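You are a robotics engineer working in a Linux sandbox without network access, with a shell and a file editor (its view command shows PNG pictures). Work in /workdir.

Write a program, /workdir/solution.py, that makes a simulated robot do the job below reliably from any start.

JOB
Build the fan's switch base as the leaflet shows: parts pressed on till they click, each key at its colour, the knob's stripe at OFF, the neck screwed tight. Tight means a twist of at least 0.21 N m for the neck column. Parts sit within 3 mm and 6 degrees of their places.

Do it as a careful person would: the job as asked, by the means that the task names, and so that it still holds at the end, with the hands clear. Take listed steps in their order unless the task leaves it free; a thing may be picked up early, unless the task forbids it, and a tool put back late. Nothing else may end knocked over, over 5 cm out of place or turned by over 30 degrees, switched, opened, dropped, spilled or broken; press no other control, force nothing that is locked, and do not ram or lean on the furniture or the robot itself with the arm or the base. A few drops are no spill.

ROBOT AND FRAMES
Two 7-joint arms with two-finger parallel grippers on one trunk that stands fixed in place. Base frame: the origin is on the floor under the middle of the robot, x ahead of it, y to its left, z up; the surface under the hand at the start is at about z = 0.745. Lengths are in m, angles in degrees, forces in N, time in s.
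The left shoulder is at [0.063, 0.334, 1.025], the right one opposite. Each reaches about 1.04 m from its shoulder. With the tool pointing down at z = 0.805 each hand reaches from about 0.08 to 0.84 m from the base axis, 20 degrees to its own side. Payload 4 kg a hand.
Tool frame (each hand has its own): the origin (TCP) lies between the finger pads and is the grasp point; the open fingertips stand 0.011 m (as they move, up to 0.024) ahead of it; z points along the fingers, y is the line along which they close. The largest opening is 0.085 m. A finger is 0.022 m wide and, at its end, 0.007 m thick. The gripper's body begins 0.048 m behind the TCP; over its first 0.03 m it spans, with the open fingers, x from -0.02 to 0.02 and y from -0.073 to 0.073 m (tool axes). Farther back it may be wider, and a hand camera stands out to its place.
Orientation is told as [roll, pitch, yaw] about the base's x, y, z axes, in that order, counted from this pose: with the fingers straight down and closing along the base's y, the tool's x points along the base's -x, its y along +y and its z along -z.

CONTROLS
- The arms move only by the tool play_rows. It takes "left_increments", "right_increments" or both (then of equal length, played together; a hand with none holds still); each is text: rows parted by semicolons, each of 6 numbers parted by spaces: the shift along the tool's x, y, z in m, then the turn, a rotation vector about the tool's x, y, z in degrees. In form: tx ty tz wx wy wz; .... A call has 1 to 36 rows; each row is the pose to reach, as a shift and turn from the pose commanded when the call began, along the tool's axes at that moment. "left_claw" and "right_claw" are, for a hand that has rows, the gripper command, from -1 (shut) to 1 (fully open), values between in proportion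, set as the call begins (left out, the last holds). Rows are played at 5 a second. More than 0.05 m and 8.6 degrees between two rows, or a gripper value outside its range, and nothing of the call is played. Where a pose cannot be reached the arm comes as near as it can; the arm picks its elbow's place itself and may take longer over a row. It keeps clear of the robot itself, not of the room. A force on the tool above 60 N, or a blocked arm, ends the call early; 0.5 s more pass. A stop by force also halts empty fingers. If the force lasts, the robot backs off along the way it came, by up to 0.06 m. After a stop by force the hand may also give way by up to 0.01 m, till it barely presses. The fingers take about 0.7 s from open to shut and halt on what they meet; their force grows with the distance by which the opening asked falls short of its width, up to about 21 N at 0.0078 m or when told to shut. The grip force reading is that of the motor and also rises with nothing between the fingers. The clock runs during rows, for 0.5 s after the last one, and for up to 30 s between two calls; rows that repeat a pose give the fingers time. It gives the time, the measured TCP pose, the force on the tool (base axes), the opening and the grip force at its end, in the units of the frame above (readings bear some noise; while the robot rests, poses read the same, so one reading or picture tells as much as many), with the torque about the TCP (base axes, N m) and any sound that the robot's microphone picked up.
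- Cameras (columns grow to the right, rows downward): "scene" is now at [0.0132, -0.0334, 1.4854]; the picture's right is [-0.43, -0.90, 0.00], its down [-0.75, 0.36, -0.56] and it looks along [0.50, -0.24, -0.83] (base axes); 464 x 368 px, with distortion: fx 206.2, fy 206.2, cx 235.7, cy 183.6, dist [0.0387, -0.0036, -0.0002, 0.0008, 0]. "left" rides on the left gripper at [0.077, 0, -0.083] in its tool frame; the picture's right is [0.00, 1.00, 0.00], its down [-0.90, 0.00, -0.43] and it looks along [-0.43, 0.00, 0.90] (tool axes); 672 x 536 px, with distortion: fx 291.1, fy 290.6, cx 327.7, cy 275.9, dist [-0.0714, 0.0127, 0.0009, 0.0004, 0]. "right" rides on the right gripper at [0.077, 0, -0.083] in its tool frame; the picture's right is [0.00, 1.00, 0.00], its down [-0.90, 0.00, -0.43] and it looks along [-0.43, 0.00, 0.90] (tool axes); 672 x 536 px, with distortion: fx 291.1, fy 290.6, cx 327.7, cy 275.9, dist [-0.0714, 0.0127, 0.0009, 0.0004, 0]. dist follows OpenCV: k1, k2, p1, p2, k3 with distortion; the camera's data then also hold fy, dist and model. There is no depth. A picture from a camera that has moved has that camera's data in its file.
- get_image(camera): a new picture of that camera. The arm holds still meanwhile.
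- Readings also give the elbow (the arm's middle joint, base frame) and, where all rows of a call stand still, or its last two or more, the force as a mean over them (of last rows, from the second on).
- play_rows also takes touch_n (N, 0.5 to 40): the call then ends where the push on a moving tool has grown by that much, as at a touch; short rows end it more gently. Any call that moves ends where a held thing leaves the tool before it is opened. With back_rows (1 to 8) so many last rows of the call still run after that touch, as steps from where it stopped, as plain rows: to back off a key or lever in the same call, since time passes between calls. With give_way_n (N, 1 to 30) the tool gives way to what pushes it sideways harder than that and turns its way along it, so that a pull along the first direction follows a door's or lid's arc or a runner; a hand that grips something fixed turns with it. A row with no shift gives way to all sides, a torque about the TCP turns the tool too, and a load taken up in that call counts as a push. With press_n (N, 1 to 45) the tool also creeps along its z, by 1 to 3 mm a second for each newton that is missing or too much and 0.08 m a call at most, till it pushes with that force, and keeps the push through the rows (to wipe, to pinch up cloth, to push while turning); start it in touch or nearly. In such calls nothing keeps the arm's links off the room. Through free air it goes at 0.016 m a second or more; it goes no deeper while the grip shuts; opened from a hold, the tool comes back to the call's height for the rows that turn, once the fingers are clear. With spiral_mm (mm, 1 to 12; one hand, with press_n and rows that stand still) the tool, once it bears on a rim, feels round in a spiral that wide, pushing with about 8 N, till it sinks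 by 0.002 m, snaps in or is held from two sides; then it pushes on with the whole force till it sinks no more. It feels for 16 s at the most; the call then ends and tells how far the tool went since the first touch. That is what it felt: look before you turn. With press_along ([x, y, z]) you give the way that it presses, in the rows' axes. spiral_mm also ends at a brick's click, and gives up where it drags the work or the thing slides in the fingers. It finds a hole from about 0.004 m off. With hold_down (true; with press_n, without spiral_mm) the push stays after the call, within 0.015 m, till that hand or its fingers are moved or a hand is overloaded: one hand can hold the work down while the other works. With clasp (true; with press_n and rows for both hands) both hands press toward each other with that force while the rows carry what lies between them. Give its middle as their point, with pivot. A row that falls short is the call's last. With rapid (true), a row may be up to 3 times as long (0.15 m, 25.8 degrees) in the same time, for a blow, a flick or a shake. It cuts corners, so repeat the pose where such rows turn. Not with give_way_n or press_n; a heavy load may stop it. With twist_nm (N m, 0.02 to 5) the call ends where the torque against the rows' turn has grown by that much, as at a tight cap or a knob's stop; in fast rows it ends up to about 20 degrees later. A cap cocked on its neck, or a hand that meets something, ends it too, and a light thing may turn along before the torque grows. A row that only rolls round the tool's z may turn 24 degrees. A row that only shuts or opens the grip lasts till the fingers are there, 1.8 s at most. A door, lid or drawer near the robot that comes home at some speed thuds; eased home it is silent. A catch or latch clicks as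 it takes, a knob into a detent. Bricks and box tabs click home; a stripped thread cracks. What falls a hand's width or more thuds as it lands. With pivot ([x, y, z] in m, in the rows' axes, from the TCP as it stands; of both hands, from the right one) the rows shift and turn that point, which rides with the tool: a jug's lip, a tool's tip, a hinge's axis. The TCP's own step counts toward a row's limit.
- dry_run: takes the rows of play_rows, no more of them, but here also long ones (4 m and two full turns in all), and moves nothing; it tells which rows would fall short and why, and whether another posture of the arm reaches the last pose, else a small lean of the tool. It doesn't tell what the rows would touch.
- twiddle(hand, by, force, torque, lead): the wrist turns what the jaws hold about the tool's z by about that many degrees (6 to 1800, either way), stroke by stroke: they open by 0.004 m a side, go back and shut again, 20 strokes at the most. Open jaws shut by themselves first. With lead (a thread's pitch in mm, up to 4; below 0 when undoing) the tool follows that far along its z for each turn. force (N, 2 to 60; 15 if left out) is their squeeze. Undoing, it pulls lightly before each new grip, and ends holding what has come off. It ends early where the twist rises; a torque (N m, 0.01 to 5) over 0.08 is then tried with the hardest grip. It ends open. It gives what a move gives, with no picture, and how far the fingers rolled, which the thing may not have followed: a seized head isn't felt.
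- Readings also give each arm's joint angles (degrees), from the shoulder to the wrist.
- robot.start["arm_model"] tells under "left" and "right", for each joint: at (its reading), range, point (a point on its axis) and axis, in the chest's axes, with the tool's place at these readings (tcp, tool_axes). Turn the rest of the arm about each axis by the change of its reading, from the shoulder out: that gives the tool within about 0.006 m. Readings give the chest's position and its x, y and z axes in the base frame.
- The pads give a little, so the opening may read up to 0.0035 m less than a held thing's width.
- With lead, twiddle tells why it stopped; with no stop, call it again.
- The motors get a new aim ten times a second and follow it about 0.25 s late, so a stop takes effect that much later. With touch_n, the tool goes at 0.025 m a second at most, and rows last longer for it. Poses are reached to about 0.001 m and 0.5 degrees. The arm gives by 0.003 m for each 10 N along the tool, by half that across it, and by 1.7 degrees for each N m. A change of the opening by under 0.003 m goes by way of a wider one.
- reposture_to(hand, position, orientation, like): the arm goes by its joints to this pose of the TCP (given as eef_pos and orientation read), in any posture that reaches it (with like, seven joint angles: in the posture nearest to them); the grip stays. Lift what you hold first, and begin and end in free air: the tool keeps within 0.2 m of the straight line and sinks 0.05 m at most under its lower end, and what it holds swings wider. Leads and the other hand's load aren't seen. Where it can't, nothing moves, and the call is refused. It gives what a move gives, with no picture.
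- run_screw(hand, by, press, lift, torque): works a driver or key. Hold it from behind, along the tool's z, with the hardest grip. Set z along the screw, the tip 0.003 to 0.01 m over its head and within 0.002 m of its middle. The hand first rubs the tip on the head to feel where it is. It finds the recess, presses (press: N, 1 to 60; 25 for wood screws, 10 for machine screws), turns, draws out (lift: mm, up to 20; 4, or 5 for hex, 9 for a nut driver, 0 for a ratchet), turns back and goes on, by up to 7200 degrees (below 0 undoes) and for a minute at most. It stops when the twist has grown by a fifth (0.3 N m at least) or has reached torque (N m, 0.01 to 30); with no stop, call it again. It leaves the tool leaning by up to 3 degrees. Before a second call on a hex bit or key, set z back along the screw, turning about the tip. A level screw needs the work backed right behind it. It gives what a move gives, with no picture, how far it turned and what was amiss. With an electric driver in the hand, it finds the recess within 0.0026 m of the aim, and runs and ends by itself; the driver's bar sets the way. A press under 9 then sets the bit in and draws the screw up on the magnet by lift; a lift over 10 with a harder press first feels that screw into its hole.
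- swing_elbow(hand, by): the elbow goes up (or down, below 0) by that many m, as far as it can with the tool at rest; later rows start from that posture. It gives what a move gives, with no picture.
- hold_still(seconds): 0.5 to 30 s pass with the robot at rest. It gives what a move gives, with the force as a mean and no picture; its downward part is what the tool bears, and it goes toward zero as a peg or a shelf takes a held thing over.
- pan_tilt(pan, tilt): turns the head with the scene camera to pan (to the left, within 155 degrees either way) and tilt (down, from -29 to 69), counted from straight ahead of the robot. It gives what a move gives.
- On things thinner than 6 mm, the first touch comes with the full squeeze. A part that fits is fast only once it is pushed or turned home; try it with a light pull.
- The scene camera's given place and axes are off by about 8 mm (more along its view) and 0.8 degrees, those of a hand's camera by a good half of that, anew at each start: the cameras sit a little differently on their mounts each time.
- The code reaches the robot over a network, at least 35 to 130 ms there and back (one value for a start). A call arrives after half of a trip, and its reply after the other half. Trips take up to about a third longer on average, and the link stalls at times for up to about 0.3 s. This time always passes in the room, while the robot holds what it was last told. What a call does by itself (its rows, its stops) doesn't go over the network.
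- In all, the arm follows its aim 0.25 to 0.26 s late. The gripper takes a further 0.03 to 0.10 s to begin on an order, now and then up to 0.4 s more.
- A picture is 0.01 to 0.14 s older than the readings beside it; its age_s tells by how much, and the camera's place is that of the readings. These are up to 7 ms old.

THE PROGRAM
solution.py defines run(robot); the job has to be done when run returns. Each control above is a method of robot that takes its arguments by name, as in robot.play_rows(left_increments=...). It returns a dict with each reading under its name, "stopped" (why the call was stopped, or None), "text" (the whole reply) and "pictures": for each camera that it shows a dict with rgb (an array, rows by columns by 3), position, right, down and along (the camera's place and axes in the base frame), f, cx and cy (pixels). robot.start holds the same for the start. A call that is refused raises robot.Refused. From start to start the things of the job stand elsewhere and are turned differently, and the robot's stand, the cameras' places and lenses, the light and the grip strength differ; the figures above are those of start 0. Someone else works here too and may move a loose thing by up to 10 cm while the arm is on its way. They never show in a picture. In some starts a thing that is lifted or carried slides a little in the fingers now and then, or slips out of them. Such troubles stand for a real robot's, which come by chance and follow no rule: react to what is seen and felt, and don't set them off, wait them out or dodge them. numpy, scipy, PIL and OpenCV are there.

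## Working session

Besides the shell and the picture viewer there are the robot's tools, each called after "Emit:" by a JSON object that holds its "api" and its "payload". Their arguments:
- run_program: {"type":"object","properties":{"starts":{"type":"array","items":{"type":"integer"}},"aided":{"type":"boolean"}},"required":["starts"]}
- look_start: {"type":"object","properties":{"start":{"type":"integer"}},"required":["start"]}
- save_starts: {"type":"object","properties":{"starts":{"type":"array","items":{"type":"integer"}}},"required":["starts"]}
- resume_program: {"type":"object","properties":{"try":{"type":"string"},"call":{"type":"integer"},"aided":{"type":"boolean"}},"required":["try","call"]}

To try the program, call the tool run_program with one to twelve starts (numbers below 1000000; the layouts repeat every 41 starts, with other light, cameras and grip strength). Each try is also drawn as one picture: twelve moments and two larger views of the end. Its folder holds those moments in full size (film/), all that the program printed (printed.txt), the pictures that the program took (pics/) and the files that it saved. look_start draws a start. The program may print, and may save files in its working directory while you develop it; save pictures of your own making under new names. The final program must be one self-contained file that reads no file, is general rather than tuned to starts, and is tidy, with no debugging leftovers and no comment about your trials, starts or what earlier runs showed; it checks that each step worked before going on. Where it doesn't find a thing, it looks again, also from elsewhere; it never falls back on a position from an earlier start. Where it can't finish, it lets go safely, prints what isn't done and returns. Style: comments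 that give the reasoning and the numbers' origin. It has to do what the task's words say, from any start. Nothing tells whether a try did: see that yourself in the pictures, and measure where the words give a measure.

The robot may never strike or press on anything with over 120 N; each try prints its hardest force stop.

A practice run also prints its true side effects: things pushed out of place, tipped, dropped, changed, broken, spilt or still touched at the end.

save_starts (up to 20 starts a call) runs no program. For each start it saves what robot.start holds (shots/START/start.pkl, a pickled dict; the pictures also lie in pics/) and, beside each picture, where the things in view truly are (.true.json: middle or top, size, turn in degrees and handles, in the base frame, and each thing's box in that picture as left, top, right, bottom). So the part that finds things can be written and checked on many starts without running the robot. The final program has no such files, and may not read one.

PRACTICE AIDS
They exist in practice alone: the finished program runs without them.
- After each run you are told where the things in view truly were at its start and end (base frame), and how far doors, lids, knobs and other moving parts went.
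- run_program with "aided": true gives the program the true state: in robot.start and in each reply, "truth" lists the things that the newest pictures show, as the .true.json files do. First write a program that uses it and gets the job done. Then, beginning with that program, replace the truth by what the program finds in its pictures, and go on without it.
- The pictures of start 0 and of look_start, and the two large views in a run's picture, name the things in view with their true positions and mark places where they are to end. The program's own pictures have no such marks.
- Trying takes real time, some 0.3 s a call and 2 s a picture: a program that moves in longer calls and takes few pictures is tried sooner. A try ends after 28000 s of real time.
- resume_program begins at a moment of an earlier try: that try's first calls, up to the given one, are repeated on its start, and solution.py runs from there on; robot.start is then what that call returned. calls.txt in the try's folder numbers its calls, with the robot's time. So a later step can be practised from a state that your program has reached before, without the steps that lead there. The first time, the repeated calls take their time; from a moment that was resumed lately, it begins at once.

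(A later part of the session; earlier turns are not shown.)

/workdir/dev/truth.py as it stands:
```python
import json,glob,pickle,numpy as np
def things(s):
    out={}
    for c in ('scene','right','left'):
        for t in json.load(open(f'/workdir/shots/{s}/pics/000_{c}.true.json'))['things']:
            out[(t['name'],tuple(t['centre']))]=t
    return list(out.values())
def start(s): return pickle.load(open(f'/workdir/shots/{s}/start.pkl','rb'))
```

```bash
cd /workdir/dev; python3 -c "
from truth import *
for s in range(41):
    for t in things(s):
        if 'leaflet' in t['name']: print(s,t)
for n in ['iron ballast weight','capacitor','key switch block','clockwork timer','timer knob','lamp lens','speed key']:
    print(n)
    L=[]
    for s in range(41):
        for t in things(s):
            if t['name']==n:
                L.append(t['centre']+[t['tilt']])
                if t['tilt']>0: print('  ',s,t['centre'],t['yaw'],t['tilt'],t['foot_top_z'])
    L=np.array(L); print(L.min(0),L.max(0))
"
python3 -c "
import cv2,numpy as np
a=cv2.imread('/workdir/shots/1/pics/000_right.png');b=cv2.imread('/workdir/shots/1/pics/000_scene.png')
print(a.shape,b.shape)
b=cv2.resize(b[40:260,100:340],None,fx=4,fy=4,interpolation=cv2.INTER_CUBIC);cv2.imwrite('/workdir/dev/v.png',b)"
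```

```text
26 {'name': 'switch base leaflet', 'centre': [0.871, -0.284, 0.878], 'size': [0.42, 0.193, 0.265], 'yaw': -90.0, 'tilt': 0, 'foot_top_z': [0.745, 1.01], 'box': [9, 405, 284, 565]}
iron ballast weight
   0 [0.452, -0.119, 0.761] -8.0 17 [0.745, 0.776]
   15 [0.451, -0.216, 0.762] 109.0 9 [0.745, 0.779]
   19 [0.515, 0.035, 0.764] -118.0 11 [0.745, 0.782]
   25 [0.508, -0.071, 0.762] 163.0 13 [0.745, 0.779]
   27 [0.864, -0.005, 0.762] 170.0 17 [0.745, 0.78]
   29 [0.767, -0.019, 0.762] -22.0 12 [0.745, 0.779]
   32 [0.557, 0.03, 0.762] 63.0 10 [0.745, 0.78]
   36 [0.538, -0.332, 0.761] -123.0 7 [0.745, 0.777]
[ 0.424 -0.439  0.756  0.   ] [ 0.864  0.107  0.765 17.   ]
capacitor
   9 [0.758, 0.09, 0.763] -65.0 22 [0.744, 0.781]
   10 [0.564, -0.155, 0.763] 178.0 25 [0.745, 0.782]
   16 [0.776, -0.01, 0.751] -66.0 90 [0.745, 0.758]
   20 [0.558, -0.219, 0.762] 170.0 18 [0.745, 0.779]
   30 [0.746, 0.106, 0.751] -41.0 90 [0.745, 0.758]
[ 0.438 -0.358  0.751  0.   ] [ 0.932  0.143  0.766 90.   ]
key switch block
   1 [0.49, -0.303, 0.771] 3.0 6 [0.745, 0.798]
   2 [0.541, -0.213, 0.771] -36.0 6 [0.745, 0.797]
   6 [0.562, -0.195, 0.773] -32.0 8 [0.745, 0.801]
   14 [0.882, 0.029, 0.771] 35.0 7 [0.745, 0.798]
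   20 [0.506, -0.011, 0.755] 27.0 90 [0.745, 0.765]
   24 [0.457, -0.103, 0.772] -113.0 12 [0.745, 0.798]
   31 [0.498, -0.276, 0.772] -39.0 7 [0.745, 0.798]
   38 [0.454, -0.024, 0.772] 174.0 7 [0.745, 0.8]
   40 [0.529, -0.124, 0.77] 143.0 6 [0.745, 0.796]
[ 0.404 -0.303  0.755  0.   ] [9.04e-01 6.10e-02 7.74e-01 9.00e+01]
clockwork timer
   1 [0.815, -0.015, 0.772] -132.0 14 [0.745, 0.799]
   6 [0.554, 0.017, 0.771] 172.0 13 [0.745, 0.797]
   12 [0.564, -0.205, 0.773] 173.0 19 [0.745, 0.801]
   13 [0.647, 0.093, 0.771] -9.0 18 [0.745, 0.798]
   17 [0.811, -0.002, 0.773] 176.0 21 [0.745, 0.801]
   29 [0.606, 0.1, 0.77] 14.0 13 [0.745, 0.796]
   40 [0.557, 0.101, 0.769] -172.0 14 [0.745, 0.794]
[ 0.375 -0.209  0.765  0.   ] [ 0.984  0.101  0.774 21.   ]
timer knob
   0 [0.464, -0.233, 0.759] -96.0 25 [0.744, 0.774]
[ 0.335 -0.26   0.753  0.   ] [8.13e-01 7.00e-03 7.62e-01 2.50e+01]
lamp lens
   26 [0.422, -0.276, 0.753] -82.0 89 [0.741, 0.764]
[ 0.419 -0.378  0.752  0.   ] [ 0.934  0.11   0.761 89.   ]
speed key
   0 [0.457, -0.386, 0.756] 104.0 21 [0.745, 0.768]
   1 [0.51, -0.353, 0.757] 164.0 29 [0.745, 0.768]
   1 [0.514, -0.509, 0.757] 7.0 30 [0.745, 0.769]
   5 [0.564, -0.435, 0.758] 13.0 33 [0.745, 0.77]
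   7 [0.466, -0.458, 0.758] 85.0 29 [0.745, 0.772]
   8 [0.63, -0.694, 0.759] 171.0 33 [0.745, 0.774]
   11 [0.459, -0.499, 0.756] 173.0 90 [0.745, 0.768]
   16 [0.47, -0.569, 0.76] -133.0 30 [0.745, 0.775]
   19 [0.518, -0.498, 0.759] -90.0 38 [0.745, 0.773]
   22 [0.585, -0.646, 0.759] -52.0 25 [0.745, 0.772]
   22 [0.519, -0.502, 0.76] 30.0 33 [0.745, 0.775]
   23 [0.566, -0.701, 0.759] -70.0 25 [0.745, 0.772]
   25 [0.516, -0.352, 0.758] 171.0 30 [0.745, 0.771]
   26 [0.465, -0.546, 0.758] -69.0 22 [0.745, 0.771]
   27 [0.686, -0.65, 0.757] -99.0 27 [0.745, 0.769]
   28 [0.565, -0.445, 0.758] 152.0 24 [0.745, 0.771]
   31 [0.505, -0.589, 0.756] 8.0 90 [0.745, 0.768]
   32 [0.574, -0.645, 0.758] 157.0 32 [0.745, 0.772]
   35 [0.467, -0.465, 0.758] 18.0 30 [0.745, 0.772]
   36 [0.562, -0.559, 0.757] 92.0 22 [0.745, 0.769]
   38 [0.469, -0.563, 0.76] 50.0 29 [0.745, 0.775]
[ 0.357 -0.721  0.752  0.   ] [ 0.73  -0.263  0.761 90.   ]
(536, 672, 3) (368, 464, 3)
```

View /workdir/dev/v.png

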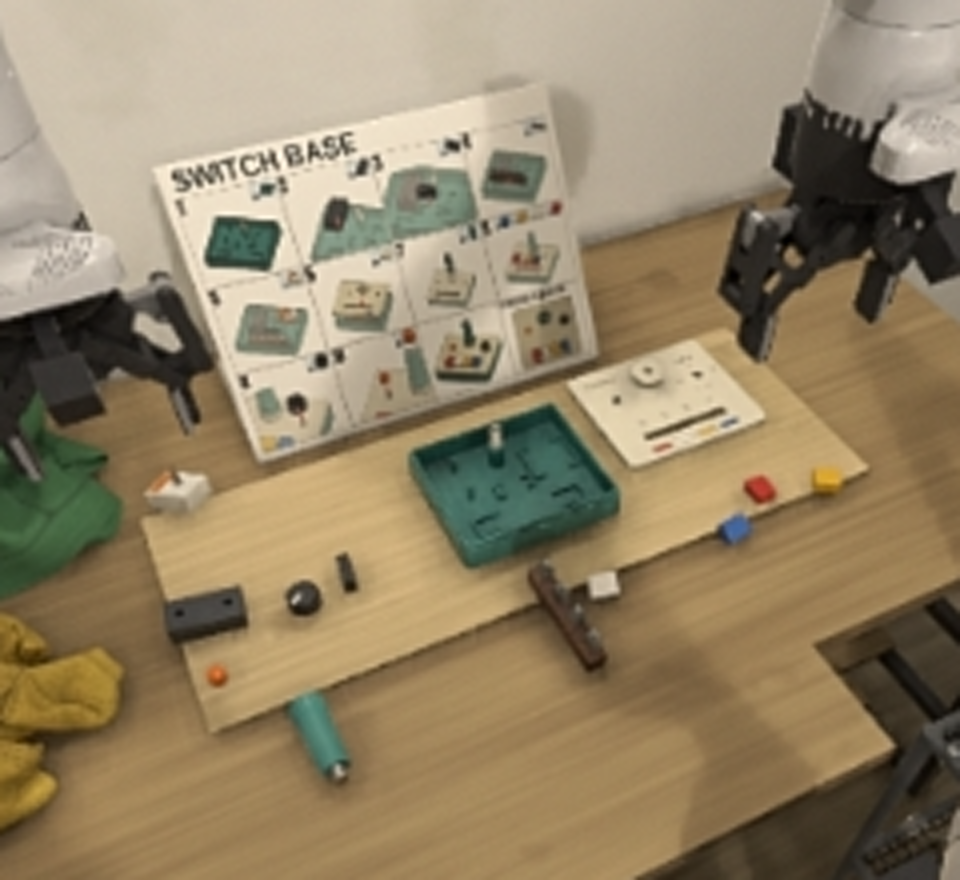

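```bash
cd /workdir; cat > dev/base.py <<'E'
import numpy as np, cv2
from scipy.spatial.transform import Rotation as Rot
R0=np.diag([-1.,1.,-1.])
def rot(rpy): return Rot.from_euler('xyz',rpy,degrees=True).as_matrix()@R0
class Arm:
    def __init__(s,robot,hand):
        s.r=robot;s.h=hand;s.last=robot.start
    def pose(s):
        return np.array(s.last[s.h+'_eef_pos']),rot(s.last[s.h+'_orientation'])
    def rows(s,p,R,step=0.04,ang=8):
        p0,Ra=s.pose()
        d=Ra.T@(np.array(p)-p0); w=Rot.from_matrix(Ra.T@R).as_rotvec(degrees=True)
        n=int(max(1,np.ceil(np.linalg.norm(d)/step),np.ceil(np.linalg.norm(w)/ang)))
        return ';'.join(' '.join('%.5f'%v for v in np.r_[d,w]*k/n) for k in list(range(1,n+1))+[n])
    def go(s,p,R,claw=None,step=0.04,**kw):
        a={s.h+'_increments':s.rows(p,R,step)}
        if claw is not None:a[s.h+'_claw']=claw
        s.last=s.r.play_rows(**a,**kw)
        print(s.h,'go',np.round(p,4),'->',s.last[s.h+'_eef_pos'],s.last[s.h+'_orientation'],s.last['stopped'],s.last[s.h+'_force'])
        return s.last
    def look(s):
        s.last=s.r.get_image(camera=s.h); return s.last['pictures'][s.h]
E
cat > dev/explore1.py <<'E'
def run(robot):
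    L=Arm(robot,'left');A=Arm(robot,'right')
    L.go([0.4,0.25,1.05],rot([0,0,0]))
    print(L.last['text']); print(L.last.keys())
    A.last=L.last
    def cam(pc,rpy):
        R=rot(rpy); A.go(np.array(pc)-R@np.array([0.077,0,-0.083]),R); return A.look()
    n=np.array([-0.85,0,0.52]); up=np.array([0.52,0,0.85]); c=np.array([0.855,-0.284,0.878])
    cam(c+0.3*n,[0,-50,0])
    print(A.last['text']); print(A.last.keys())
    for v in (0.085,0.0,-0.085):
        for y in (0.1,-0.1):
            cam(c+0.15*n+v*up+[0,y,0],[0,-48,0])
    cam([0.6,-0.28,1.0],[0,0,0])
    cam([0.613,-0.28,0.93],[0,10,0])
    cam([0.55,-0.28,0.90],[0,0,0])
    cam([0.6,-0.4,1.0],[0,0,0])
    cam([0.70,-0.596,0.92],[0,10,0])
    cam([0.48,-0.55,0.90],[0,10,0])
    cam([0.46,-0.35,0.90],[0,10,0])
    cam([0.46,-0.2,0.90],[0,10,0])
    cam([0.46,-0.05,0.92],[0,10,0])
E
cat dev/base.py dev/explore1.py > solution.py
```

```text
(no output)
```

Emit:
{"api": "run_program", "payload": {"starts": [0], "aided": true}}

```text
start 0: the program crashed; ended at 5 s after 3 calls; force stops 0; side effects: none; picture: runs/005_start0/film.png
truly, at the start (base frame, m): iron ballast weight middle [0.452, -0.119, 0.761], turned -8.0 degrees; top panel middle [0.71, -0.596, 0.763], turned -2.0 degrees; capacitor middle [0.474, -0.312, 0.766], turned 71.0 degrees; key switch block middle [0.552, -0.044, 0.774], turned 12.0 degrees; clockwork timer middle [0.509, 0.028, 0.774], turned -131.0 degrees; neck column middle [0.669, -0.128, 0.796], turned -145.0 degrees; speed key middle [0.387, -0.536, 0.752], turned -172.0 degrees; speed key middle [0.457, -0.386, 0.756], turned 104.0 degrees; speed key middle [0.514, -0.665, 0.752], turned -3.0 degrees; speed key middle [0.497, -0.519, 0.761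], turned -177.0 degrees; timer knob middle [0.464, -0.233, 0.759], turned -96.0 degrees; lamp lens middle [0.789, -0.026, 0.752], turned -58.0 degrees; yellow t-shirt middle [0.561, 0.258, 0.777], its own corners (two of the hem, then the upper outer ends) [[0.54, 0.315, 0.746], [0.587, 0.265, 0.746], [0.551, 0.152, 0.749], [0.525, 0.23, 0.746]], the middle of its top edge [0.528, 0.243, 0.804], 18% lying open; desk fan foot middle [0.613, -0.28, 0.785], turned -90.0 degrees; switch parts board middle [0.613, -0.28, 0.749], turned -90.0 degrees
truly, at the end (base frame, m): iron ballast weight middle [0.452, -0.119, 0.761], turned -8.0 degrees; top panel middle [0.71, -0.596, 0.763], turned -2.0 degrees; capacitor middle [0.474, -0.312, 0.766], turned 71.0 degrees; key switch block middle [0.552, -0.044, 0.774], turned 12.0 degrees; clockwork timer middle [0.509, 0.028, 0.774], turned -131.0 degrees; neck column middle [0.669, -0.128, 0.796], turned -145.0 degrees; speed key middle [0.387, -0.536, 0.752], turned -172.0 degrees; speed key middle [0.457, -0.386, 0.756], turned 104.0 degrees; speed key middle [0.514, -0.665, 0.752], turned -3.0 degrees; speed key middle [0.497, -0.519, 0.761], turned -177.0 degrees; timer knob middle [0.464, -0.233, 0.759], turned -96.0 degrees; lamp lens middle [0.789, -0.026, 0.752], turned -58.0 degrees; switch base leaflet middle [0.874, -0.273, 0.878], turned -88.0 degrees; desk fan foot middle [0.613, -0.28, 0.785], turned -90.0 degrees; switch parts board middle [0.613, -0.28, 0.749], turned -90.0 degrees; yellow t-shirt middle [0.561, 0.258, 0.777], its own corners (two of the hem, then the upper outer ends) [[0.54, 0.315, 0.746], [0.587, 0.265, 0.746], [0.551, 0.152, 0.749], [0.525, 0.23, 0.746]], the middle of its top edge [0.528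, 0.243, 0.804], 18% lying open
left go [0.4  0.25 1.05] -> [0.3998, 0.2507, 1.0513] [-0.1, 0.0, 0.1] None [0.3, 0.8, 0.3]
clock: 2.2
left_eef_pos: [0.3998, 0.2507, 1.0513]
left_orientation: [-0.1, 0.0, 0.1]
left_force: [0.3, 0.8, 0.3]
left_ft_torque: [-0.01, 0.0, -0.02]
left_width: 0.0853
left_grasp_force: 0.0
left_joint angles: [0.6, 6.8, -13.9, 98.6, 1.6, 74.8, 165.1]
left_elbow: [0.1089, 0.335, 1.4414]
right_eef_pos: [0.4372, -0.5066, 1.1042]
right_orientation: [0.0, 0.0, 0.1]
right_force: [0.1, 0.5, 0.3]
right_ft_torque: [0.01, -0.03, 0.0]
right_width: 0.0853
right_grasp_force: 0.0
right_joint angles: [2.9, 15.5, 38.7, 80.4, -9.7, 87.4, -144.8]
right_elbow: [0.1758, -0.3292, 1.4302]
left joints allow a turn about the tool's z of: [10.0, -340.0]
chest position: [0.0, -0.0001, 1.0248]
chest axes: [[1.0, 0.0001, 0.0], [-0.0001, 1.0, 0.0], [0.0, 0.0, 1.0]]
head pan, tilt: [-25.7, 56.0]
dict_keys(['stopped', 'text', 'clock', 'left_eef_pos', 'left_orientation', 'left_force', 'left_ft_torque', 'left_width', 'left_grasp_force', 'left_joint angles', 'left_elbow', 'right_eef_pos', 'right_orientation', 'right_force', 'right_ft_torque', 'right_width', 'right_grasp_force', 'right_joint angles', 'right_elbow', "left joints allow a turn about the tool's z of", 'chest position', 'chest axes', 'head pan, tilt', 'truth', 'pictures'])
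right go [ 0.7131 -0.284   1.0396] -> [0.7133, -0.2837, 1.039] [0.0, -49.7, -0.3] None [0.2, -0.6, 0.7]
taken
dict_keys(['stopped', 'text', 'taken', 'truth', 'pictures'])
Traceback (most recent call last):
  File "solution.py", line 35, in run
    cam(c+0.15*n+v*up+[0,y,0],[0,-48,0])
    ~~~^^^^^^^^^^^^^^^^^^^^^^^^^^^^^^^^^
  File "solution.py", line 29, in cam
    R=rot(rpy); A.go(np.array(pc)-R@np.array([0.077,0,-0.083]),R); return A.look()
                ~~~~^^^^^^^^^^^^^^^^^^^^^^^^^^^^^^^^^^^^^^^^^^^^^
  File "solution.py", line 16, in go
    a={s.h+'_increments':s.rows(p,R,step)}
                         ~~~~~~^^^^^^^^^^
  File "solution.py", line 11, in rows
    p0,Ra=s.pose()
          ~~~~~~^^
  File "solution.py", line 9, in pose
    return np.array(s.last[s.h+'_eef_pos']),rot(s.last[s.h+'_orientation'])
                    ~~~~~~^^^^^^^^^^^^^^^^
KeyError: 'right_eef_pos'
```

```bash
cd /workdir; sed -i "s/s.last=s.r.get_image(camera=s.h); return s.last\['pictures'\]\[s.h\]/s.img=s.r.get_image(camera=s.h); return s.img['pictures'][s.h]/" dev/base.py; sed -i "s/    print(A.last\['text'\]); print(A.last.keys())/    print(A.last['pictures'].keys(), A.img['truth'])/; s/    print(L.last\['text'\]); print(L.last.keys())//" dev/explore1.py; cat dev/base.py dev/explore1.py > solution.py
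```

```text
(no output)
```

Emit:
{"api": "run_program", "payload": {"starts": [0], "aided": true}}

```text
start 0: the program ran to its end; ended at 37 s after 33 calls; force stops 0; side effects: none; picture: runs/006_start0/film.png
truly, at the start (base frame, m): iron ballast weight middle [0.452, -0.119, 0.761], turned -8.0 degrees; top panel middle [0.71, -0.596, 0.763], turned -2.0 degrees; capacitor middle [0.474, -0.312, 0.766], turned 71.0 degrees; key switch block middle [0.552, -0.044, 0.774], turned 12.0 degrees; clockwork timer middle [0.509, 0.028, 0.774], turned -131.0 degrees; neck column middle [0.669, -0.128, 0.796], turned -145.0 degrees; speed key middle [0.387, -0.536, 0.752], turned -172.0 degrees; speed key middle [0.457, -0.386, 0.756], turned 104.0 degrees; speed key middle [0.514, -0.665, 0.752], turned -3.0 degrees; speed key middle [0.497, -0.519, 0.761], turned -177.0 degrees; timer knob middle [0.464, -0.233, 0.759], turned -96.0 degrees; lamp lens middle [0.789, -0.026, 0.752], turned -58.0 degrees; yellow t-shirt middle [0.561, 0.258, 0.777], its own corners (two of the hem, then the upper outer ends) [[0.54, 0.315, 0.746], [0.587, 0.265, 0.746], [0.551, 0.152, 0.749], [0.525, 0.23, 0.746]], the middle of its top edge [0.528, 0.243, 0.804], 18% lying open; desk fan foot middle [0.613, -0.28, 0.785], turned -90.0 degrees; switch parts board middle [0.613, -0.28, 0.749], turned -90.0 degrees
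truly, at the end (base frame, m): iron ballast weight middle [0.452, -0.119, 0.761], turned -8.0 degrees; top panel middle [0.71, -0.596, 0.763], turned -2.0 degrees; capacitor middle [0.474, -0.312, 0.766], turned 71.0 degrees; key switch block middle [0.552, -0.044, 0.774], turned 12.0 degrees; clockwork timer middle [0.509, 0.028, 0.774], turned -131.0 degrees; neck column middle [0.669, -0.128, 0.796], turned -145.0 degrees; speed key middle [0.387, -0.536, 0.752], turned -172.0 degrees; speed key middle [0.457, -0.386, 0.756], turned 104.0 degrees; speed key middle [0.514, -0.665, 0.752], turned -3.0 degrees; speed key middle [0.497, -0.519, 0.761], turned -177.0 degrees; timer knob middle [0.464, -0.233, 0.759], turned -96.0 degrees; lamp lens middle [0.789, -0.026, 0.752], turned -58.0 degrees; desk fan foot middle [0.613, -0.28, 0.785], turned -90.0 degrees; switch parts board middle [0.613, -0.28, 0.749], turned -90.0 degrees; yellow t-shirt middle [0.561, 0.258, 0.777], its own corners (two of the hem, then the upper outer ends) [[0.54, 0.315, 0.746], [0.587, 0.265, 0.746], [0.551, 0.152, 0.749], [0.525, 0.23, 0.746]], the middle of its top edge [0.528, 0.243, 0.804], 18% lying open; switch base leaflet middle [0.874, -0.273, 0.878], turned -88.0 degrees
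_top_z': [0.744, 0.774]}, {'name': 'lamp lens', 'centre': [0.789, -0.026, 0.752], 'size': [0.016, 0.016, 0.015], 'yaw': -58.0, 'tilt': 0, 'foot_top_z': [0.745, 0.76]}, {'name': 'switch base leaflet', 'centre': [0.874, -0.273, 0.878], 'size': [0.42, 0.193, 0.265], 'yaw': -88.0, 'tilt': 0, 'foot_top_z': [0.745, 1.01]}, {'name': 'desk fan foot', 'centre': [0.613, -0.28, 0.785], 'size': [0.177, 0.157, 0.062], 'yaw': -90.0, 'tilt': 0, 'foot_top_z': [0.754, 0.816]}, {'name': 'switch parts board', 'centre': [0.613, -0.28, 0.749], 'size': [0.72, 0.28, 0.009], 'yaw': -90.0, 'tilt': 0, 'foot_top_z': [0.745, 0.754]}, {'name': 'yellow t-shirt', 'centre': [0.561, 0.258, 0.777], 'corners': [[0.462, 0.286, 0.765], [0.571, 0.133, 0.75], [0.683, 0.238, 0.755], [0.516, 0.347, 0.789]], 'top_z': 0.837, 'own_corners': [[0.54, 0.315, 0.746], [0.587, 0.265, 0.746], [0.551, 0.152, 0.749], [0.525, 0.23, 0.746]], 'lies_open': 0.18, 'neck': [0.528, 0.243, 0.804]}]
right go [ 0.8849 -0.184   1.0299] -> [0.8849, -0.1827, 1.0304] [0.0, -47.9, -0.1] None [-1.1, -0.3, 0.1]
right go [ 0.8849 -0.384   1.0299] -> [0.8852, -0.3869, 1.0291] [0.0, -47.9, -0.1] None [0.6, -0.6, -0.7]
right go [ 0.8407 -0.184   0.9577] -> [0.8402, -0.1827, 0.9578] [0.0, -47.9, 0.1] None [-0.5, -0.3, 0.4]
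right go [ 0.8407 -0.384   0.9577] -> [0.8415, -0.3849, 0.9574] [0.1, -48.0, 0.0] None [-0.2, -0.8, 0.2]
right go [ 0.7965 -0.184   0.8854] -> [0.7954, -0.1828, 0.884] [0.1, -47.9, 0.0] None [-0.1, 0.4, 0.7]
right go [ 0.7965 -0.384   0.8854] -> [0.7976, -0.3849, 0.8868] [-0.4, -48.3, 0.3] None [0.6, 0.1, 0.2]
right go [ 0.677 -0.28   0.917] -> [0.6765, -0.279, 0.9178] [0.1, 0.0, -0.1] None [-0.5, -0.1, 0.5]
right go [ 0.6744 -0.28    0.8349] -> [0.6736, -0.281, 0.8345] [0.0, 10.2, 0.3] None [0.2, -0.5, -0.4]
right go [ 0.627 -0.28   0.817] -> [0.6271, -0.2797, 0.8172] [0.3, -0.1, -0.1] None [-0.5, 0.2, 0.1]
right go [ 0.677 -0.4    0.917] -> [0.6776, -0.4, 0.9181] [-0.4, 0.1, -0.1] None [0.7, -0.1, 0.7]
right go [ 0.7614 -0.596   0.8249] -> [0.7262, -0.5143, 0.8616] [-0.3, 5.7, 0.0] None [0.1, 0.5, -0.3]
right go [ 0.5414 -0.55    0.8049] -> [0.5406, -0.5505, 0.8053] [0.2, 9.6, 0.1] None [0.2, -0.2, -0.4]
right go [ 0.5214 -0.35    0.8049] -> [0.5223, -0.3505, 0.8041] [0.0, 10.2, 0.2] None [0.5, 0.5, 0.0]
right go [ 0.5214 -0.2     0.8049] -> [0.5223, -0.1986, 0.8053] [0.0, 10.2, -0.4] None [-0.9, -0.4, 1.4]
right go [ 0.5214 -0.05    0.8249] -> [0.5212, -0.0497, 0.8244] [0.0, 10.1, 0.0] None [-0.2, -0.6, 0.1]
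```

```bash
cd /workdir; ls runs/006_start0 runs/006_start0/pics | head -60; cat runs/006_start0/calls.txt | cut -c1-200 | head -8; python3 -c "
import cv2,glob,numpy as np
f=sorted(glob.glob('runs/006_start0/pics/*right.png'));print(f)
im=[cv2.rotate(cv2.imread(x),cv2.ROTATE_180) for x in f]
cv2.imwrite('dev/v.png',cv2.resize(im[1],None,fx=2,fy=2,interpolation=cv2.INTER_CUBIC))
"
```

```text
runs/006_start0:
calls.txt
film
film.png
pics
printed.txt
solution.py

runs/006_start0/pics:
000_left.json
000_left.png
000_right.json
000_right.png
000_scene.json
000_scene.png
004_right.json
004_right.png
006_right.json
006_right.png
008_right.json
008_right.png
011_right.json
011_right.png
013_right.json
013_right.png
015_right.json
015_right.png
018_right.json
018_right.png
020_right.json
020_right.png
022_right.json
022_right.png
025_right.json
025_right.png
027_right.json
027_right.png
029_right.json
029_right.png
032_right.json
032_right.png
034_right.json
034_right.png
036_right.json
036_right.png
039_right.json
039_right.png
1 2.2 s play_rows
2 5.1 s play_rows
3 5.2 s get_image
4 7.2 s play_rows
5 7.3 s get_image
6 9.3 s play_rows
7 9.4 s get_image
8 11.6 s play_rows
['runs/006_start0/pics/000_right.png', 'runs/006_start0/pics/004_right.png', 'runs/006_start0/pics/006_right.png', 'runs/006_start0/pics/008_right.png', 'runs/006_start0/pics/011_right.png', 'runs/006_start0/pics/013_right.png', 'runs/006_start0/pics/015_right.png', 'runs/006_start0/pics/018_right.png', 'runs/006_start0/pics/020_right.png', 'runs/006_start0/pics/022_right.png', 'runs/006_start0/pics/025_right.png', 'runs/006_start0/pics/027_right.png', 'runs/006_start0/pics/029_right.png', 'runs/006_start0/pics/032_right.png', 'runs/006_start0/pics/034_right.png', 'runs/006_start0/pics/036_right.png', 'runs/006_start0/pics/039_right.png']
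```

View /workdir/dev/v.png

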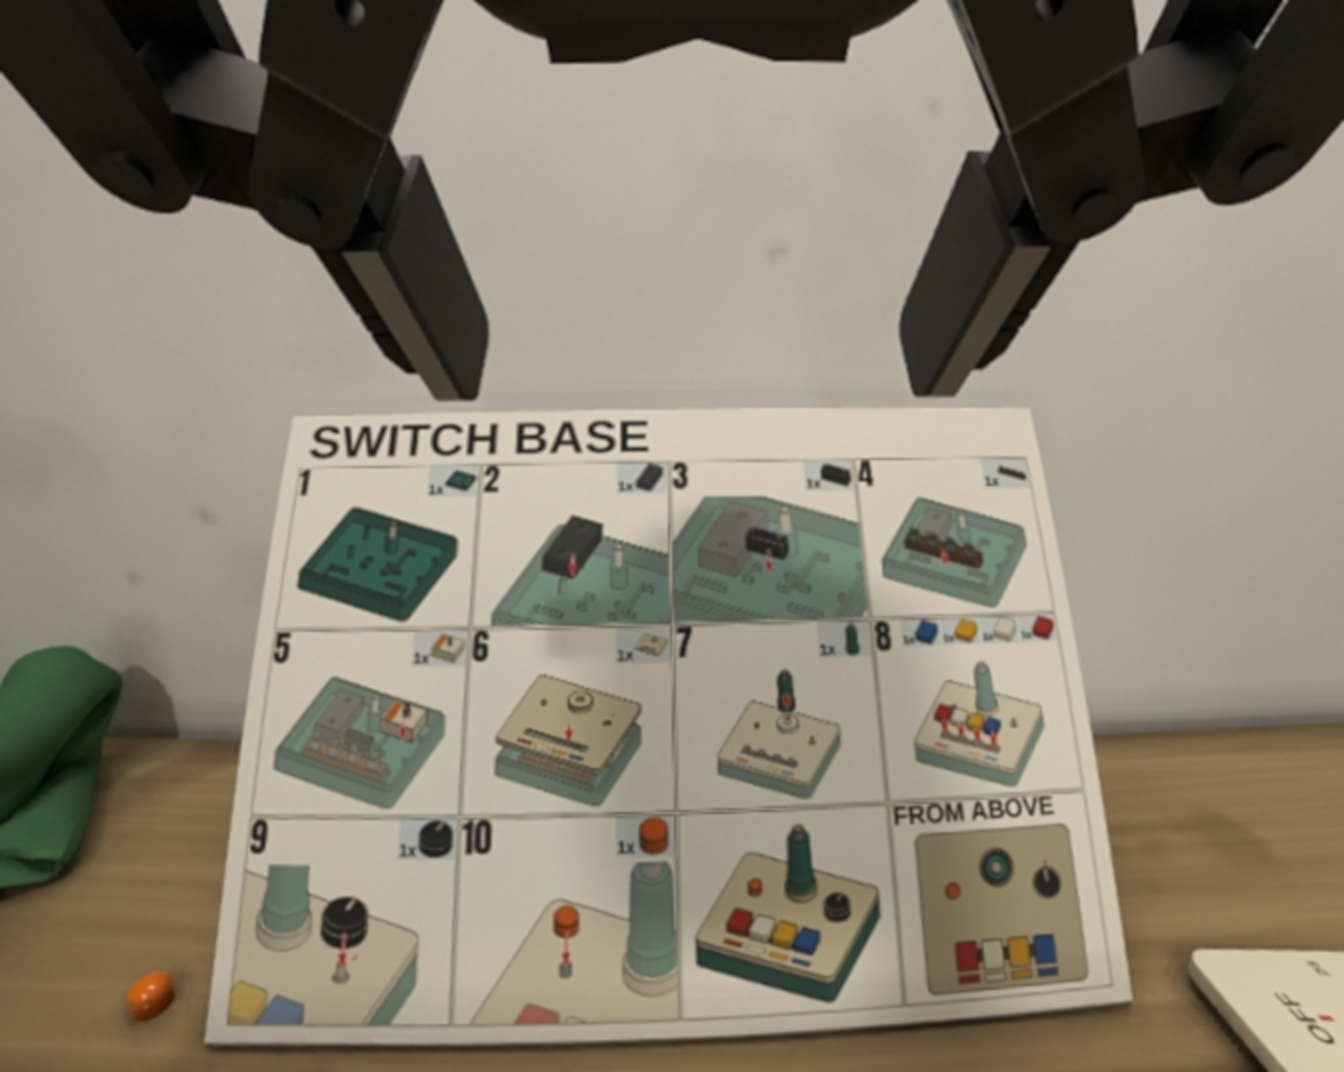

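```bash
cd /workdir; python3 -c "
import cv2,glob,numpy as np
f=sorted(glob.glob('runs/006_start0/pics/*right.png'))
im=[cv2.rotate(cv2.imread(x),cv2.ROTATE_180) for x in f]
def up(a,k=2): return cv2.resize(a,None,fx=k,fy=k,interpolation=cv2.INTER_CUBIC)
cv2.imwrite('dev/v1.png',up(np.vstack([im[2][190:],im[3][190:]]),2))
cv2.imwrite('dev/v2.png',up(np.vstack([im[6][190:],im[7][190:]]),2))
"
```

```text
(no output)
```

View /workdir/dev/v1.png

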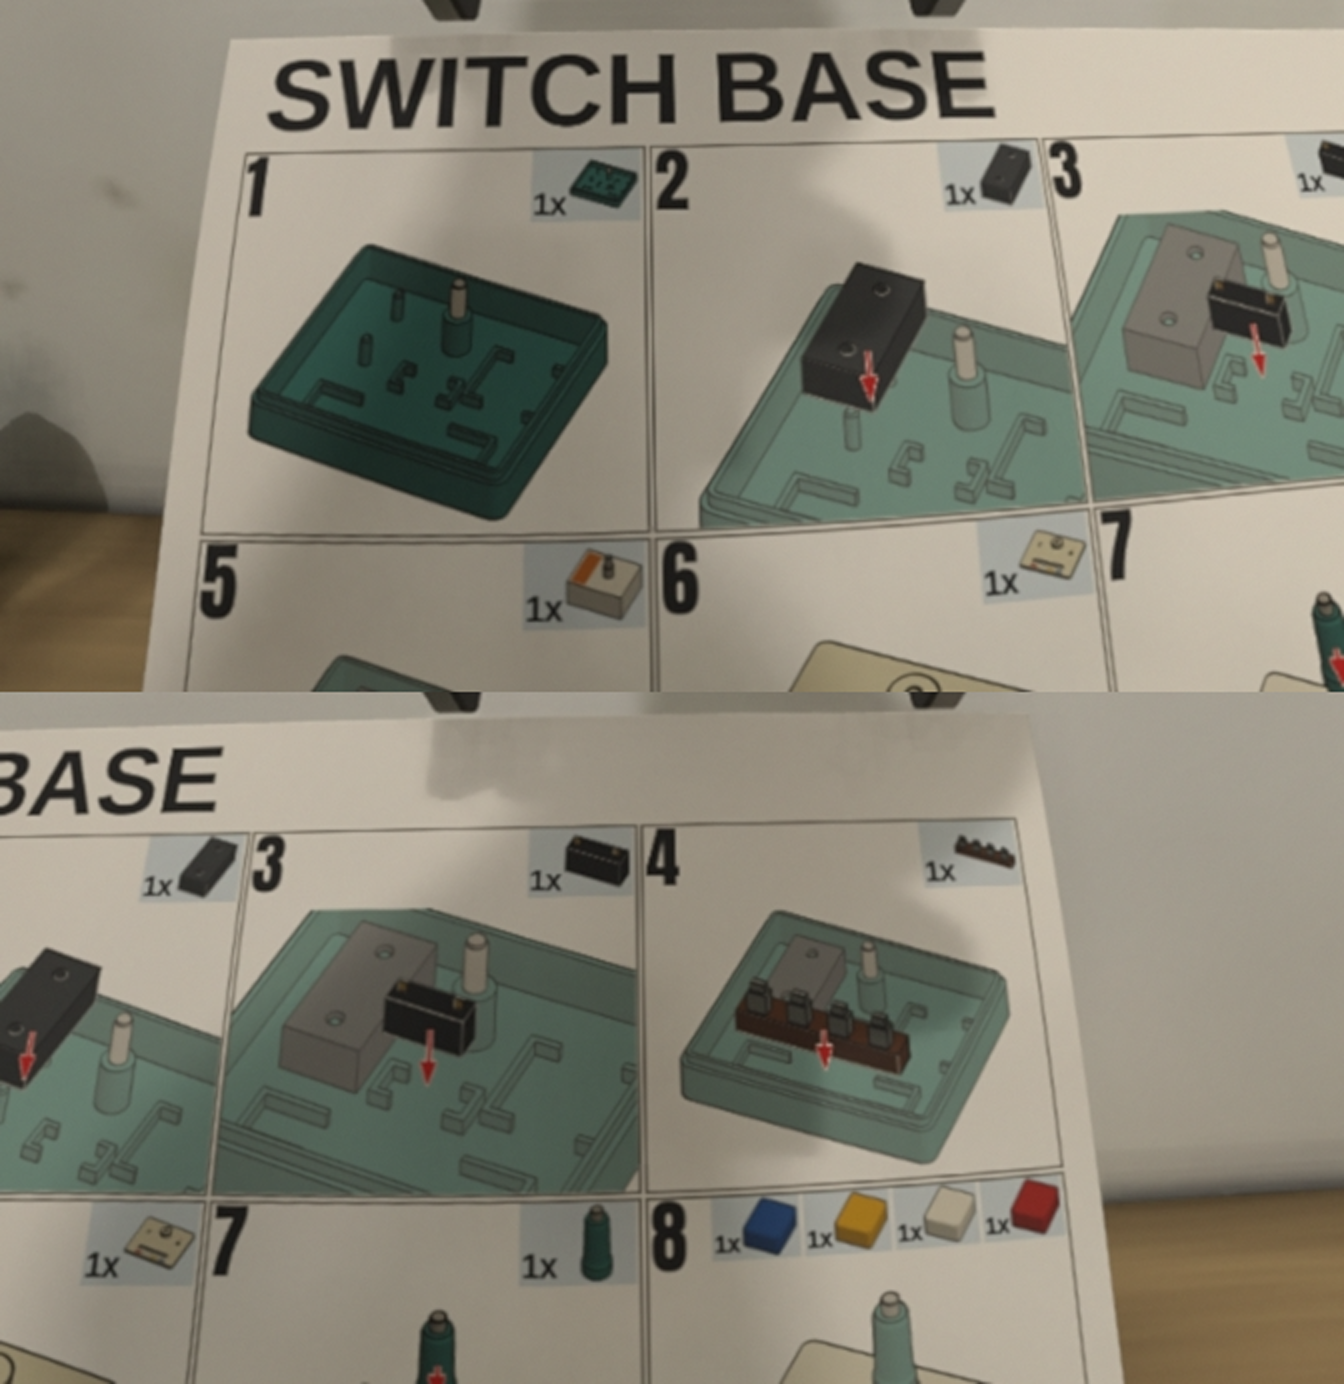

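View /workdir/dev/v2.png

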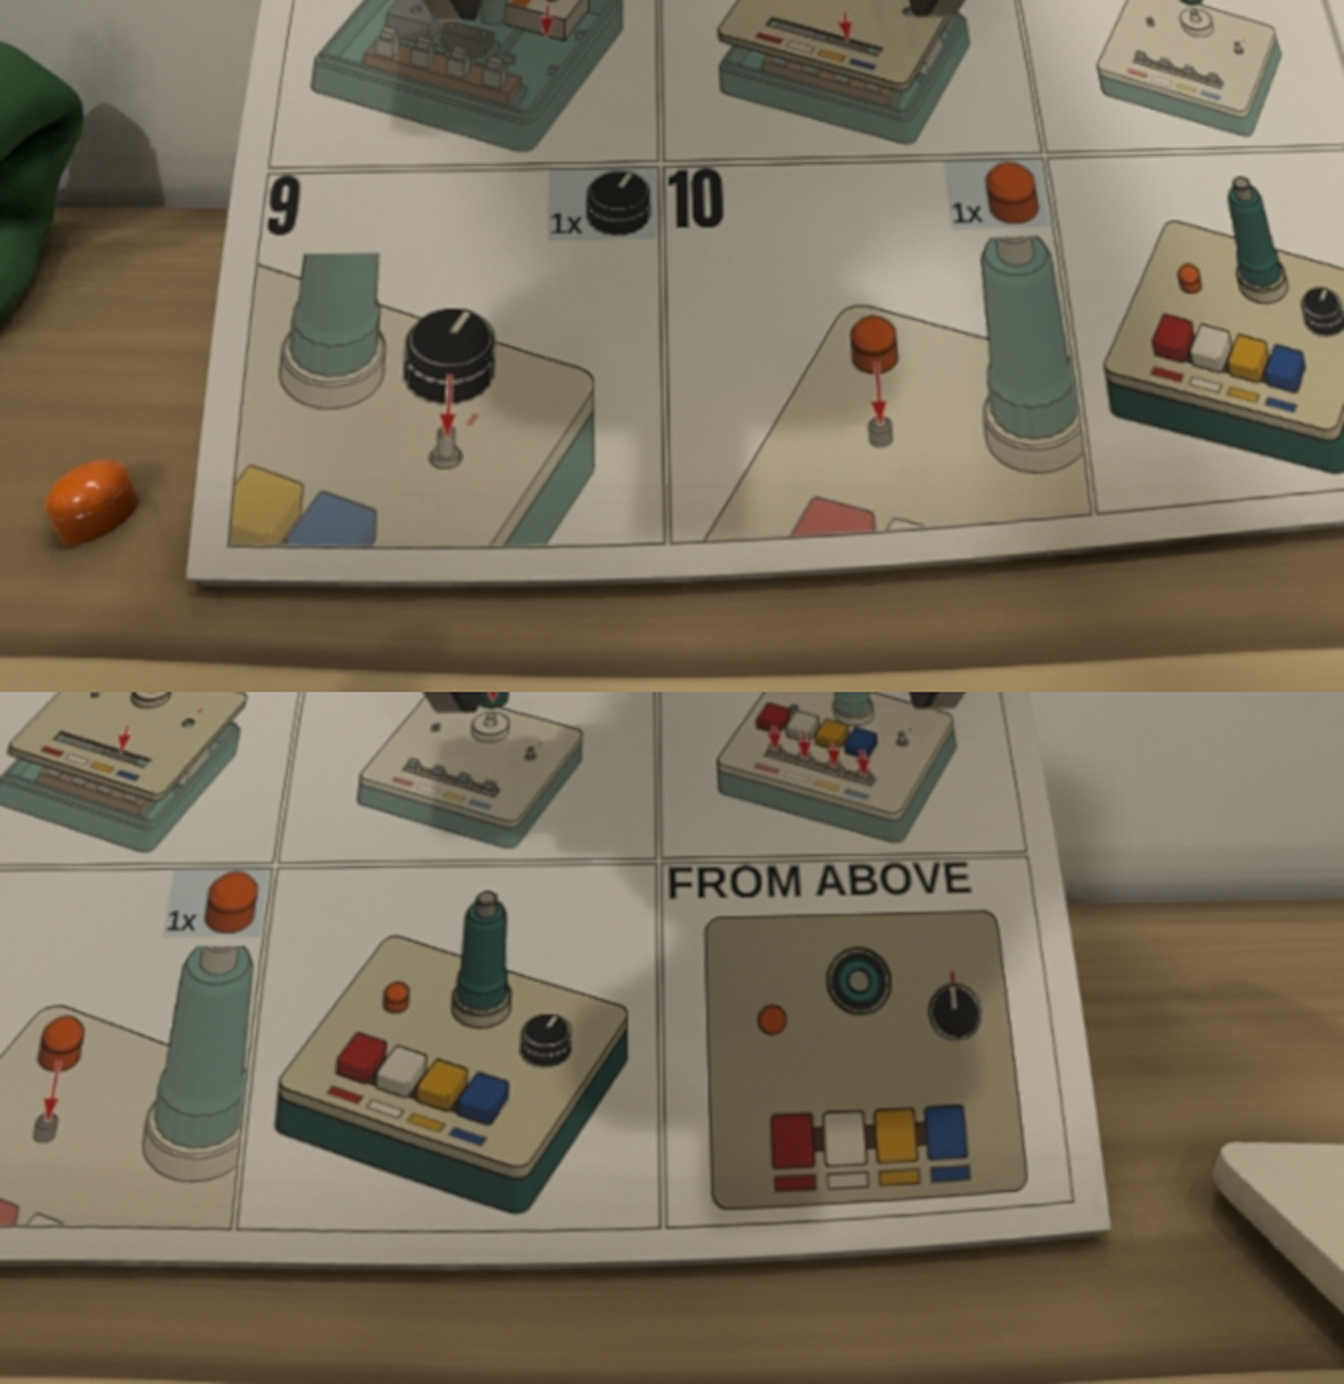

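```bash
cd /workdir; python3 -c "
import cv2,glob,numpy as np
f=sorted(glob.glob('runs/006_start0/pics/*right.png'))
im=[cv2.rotate(cv2.imread(x),cv2.ROTATE_180) for x in f]
def up(a,k=2): return cv2.resize(a,None,fx=k,fy=k,interpolation=cv2.INTER_CUBIC)
cv2.imwrite('dev/v1.png',up(np.vstack([im[4][230:430,60:660],im[5][230:430,:600]]),2.2))
cv2.imwrite('dev/v2.png',up(im[9],2))
cv2.imwrite('dev/v3.png',up(np.vstack([np.hstack([im[12],im[14]]),np.hstack([im[15],im[16]])]),1))
"
```

```text
(no output)
```

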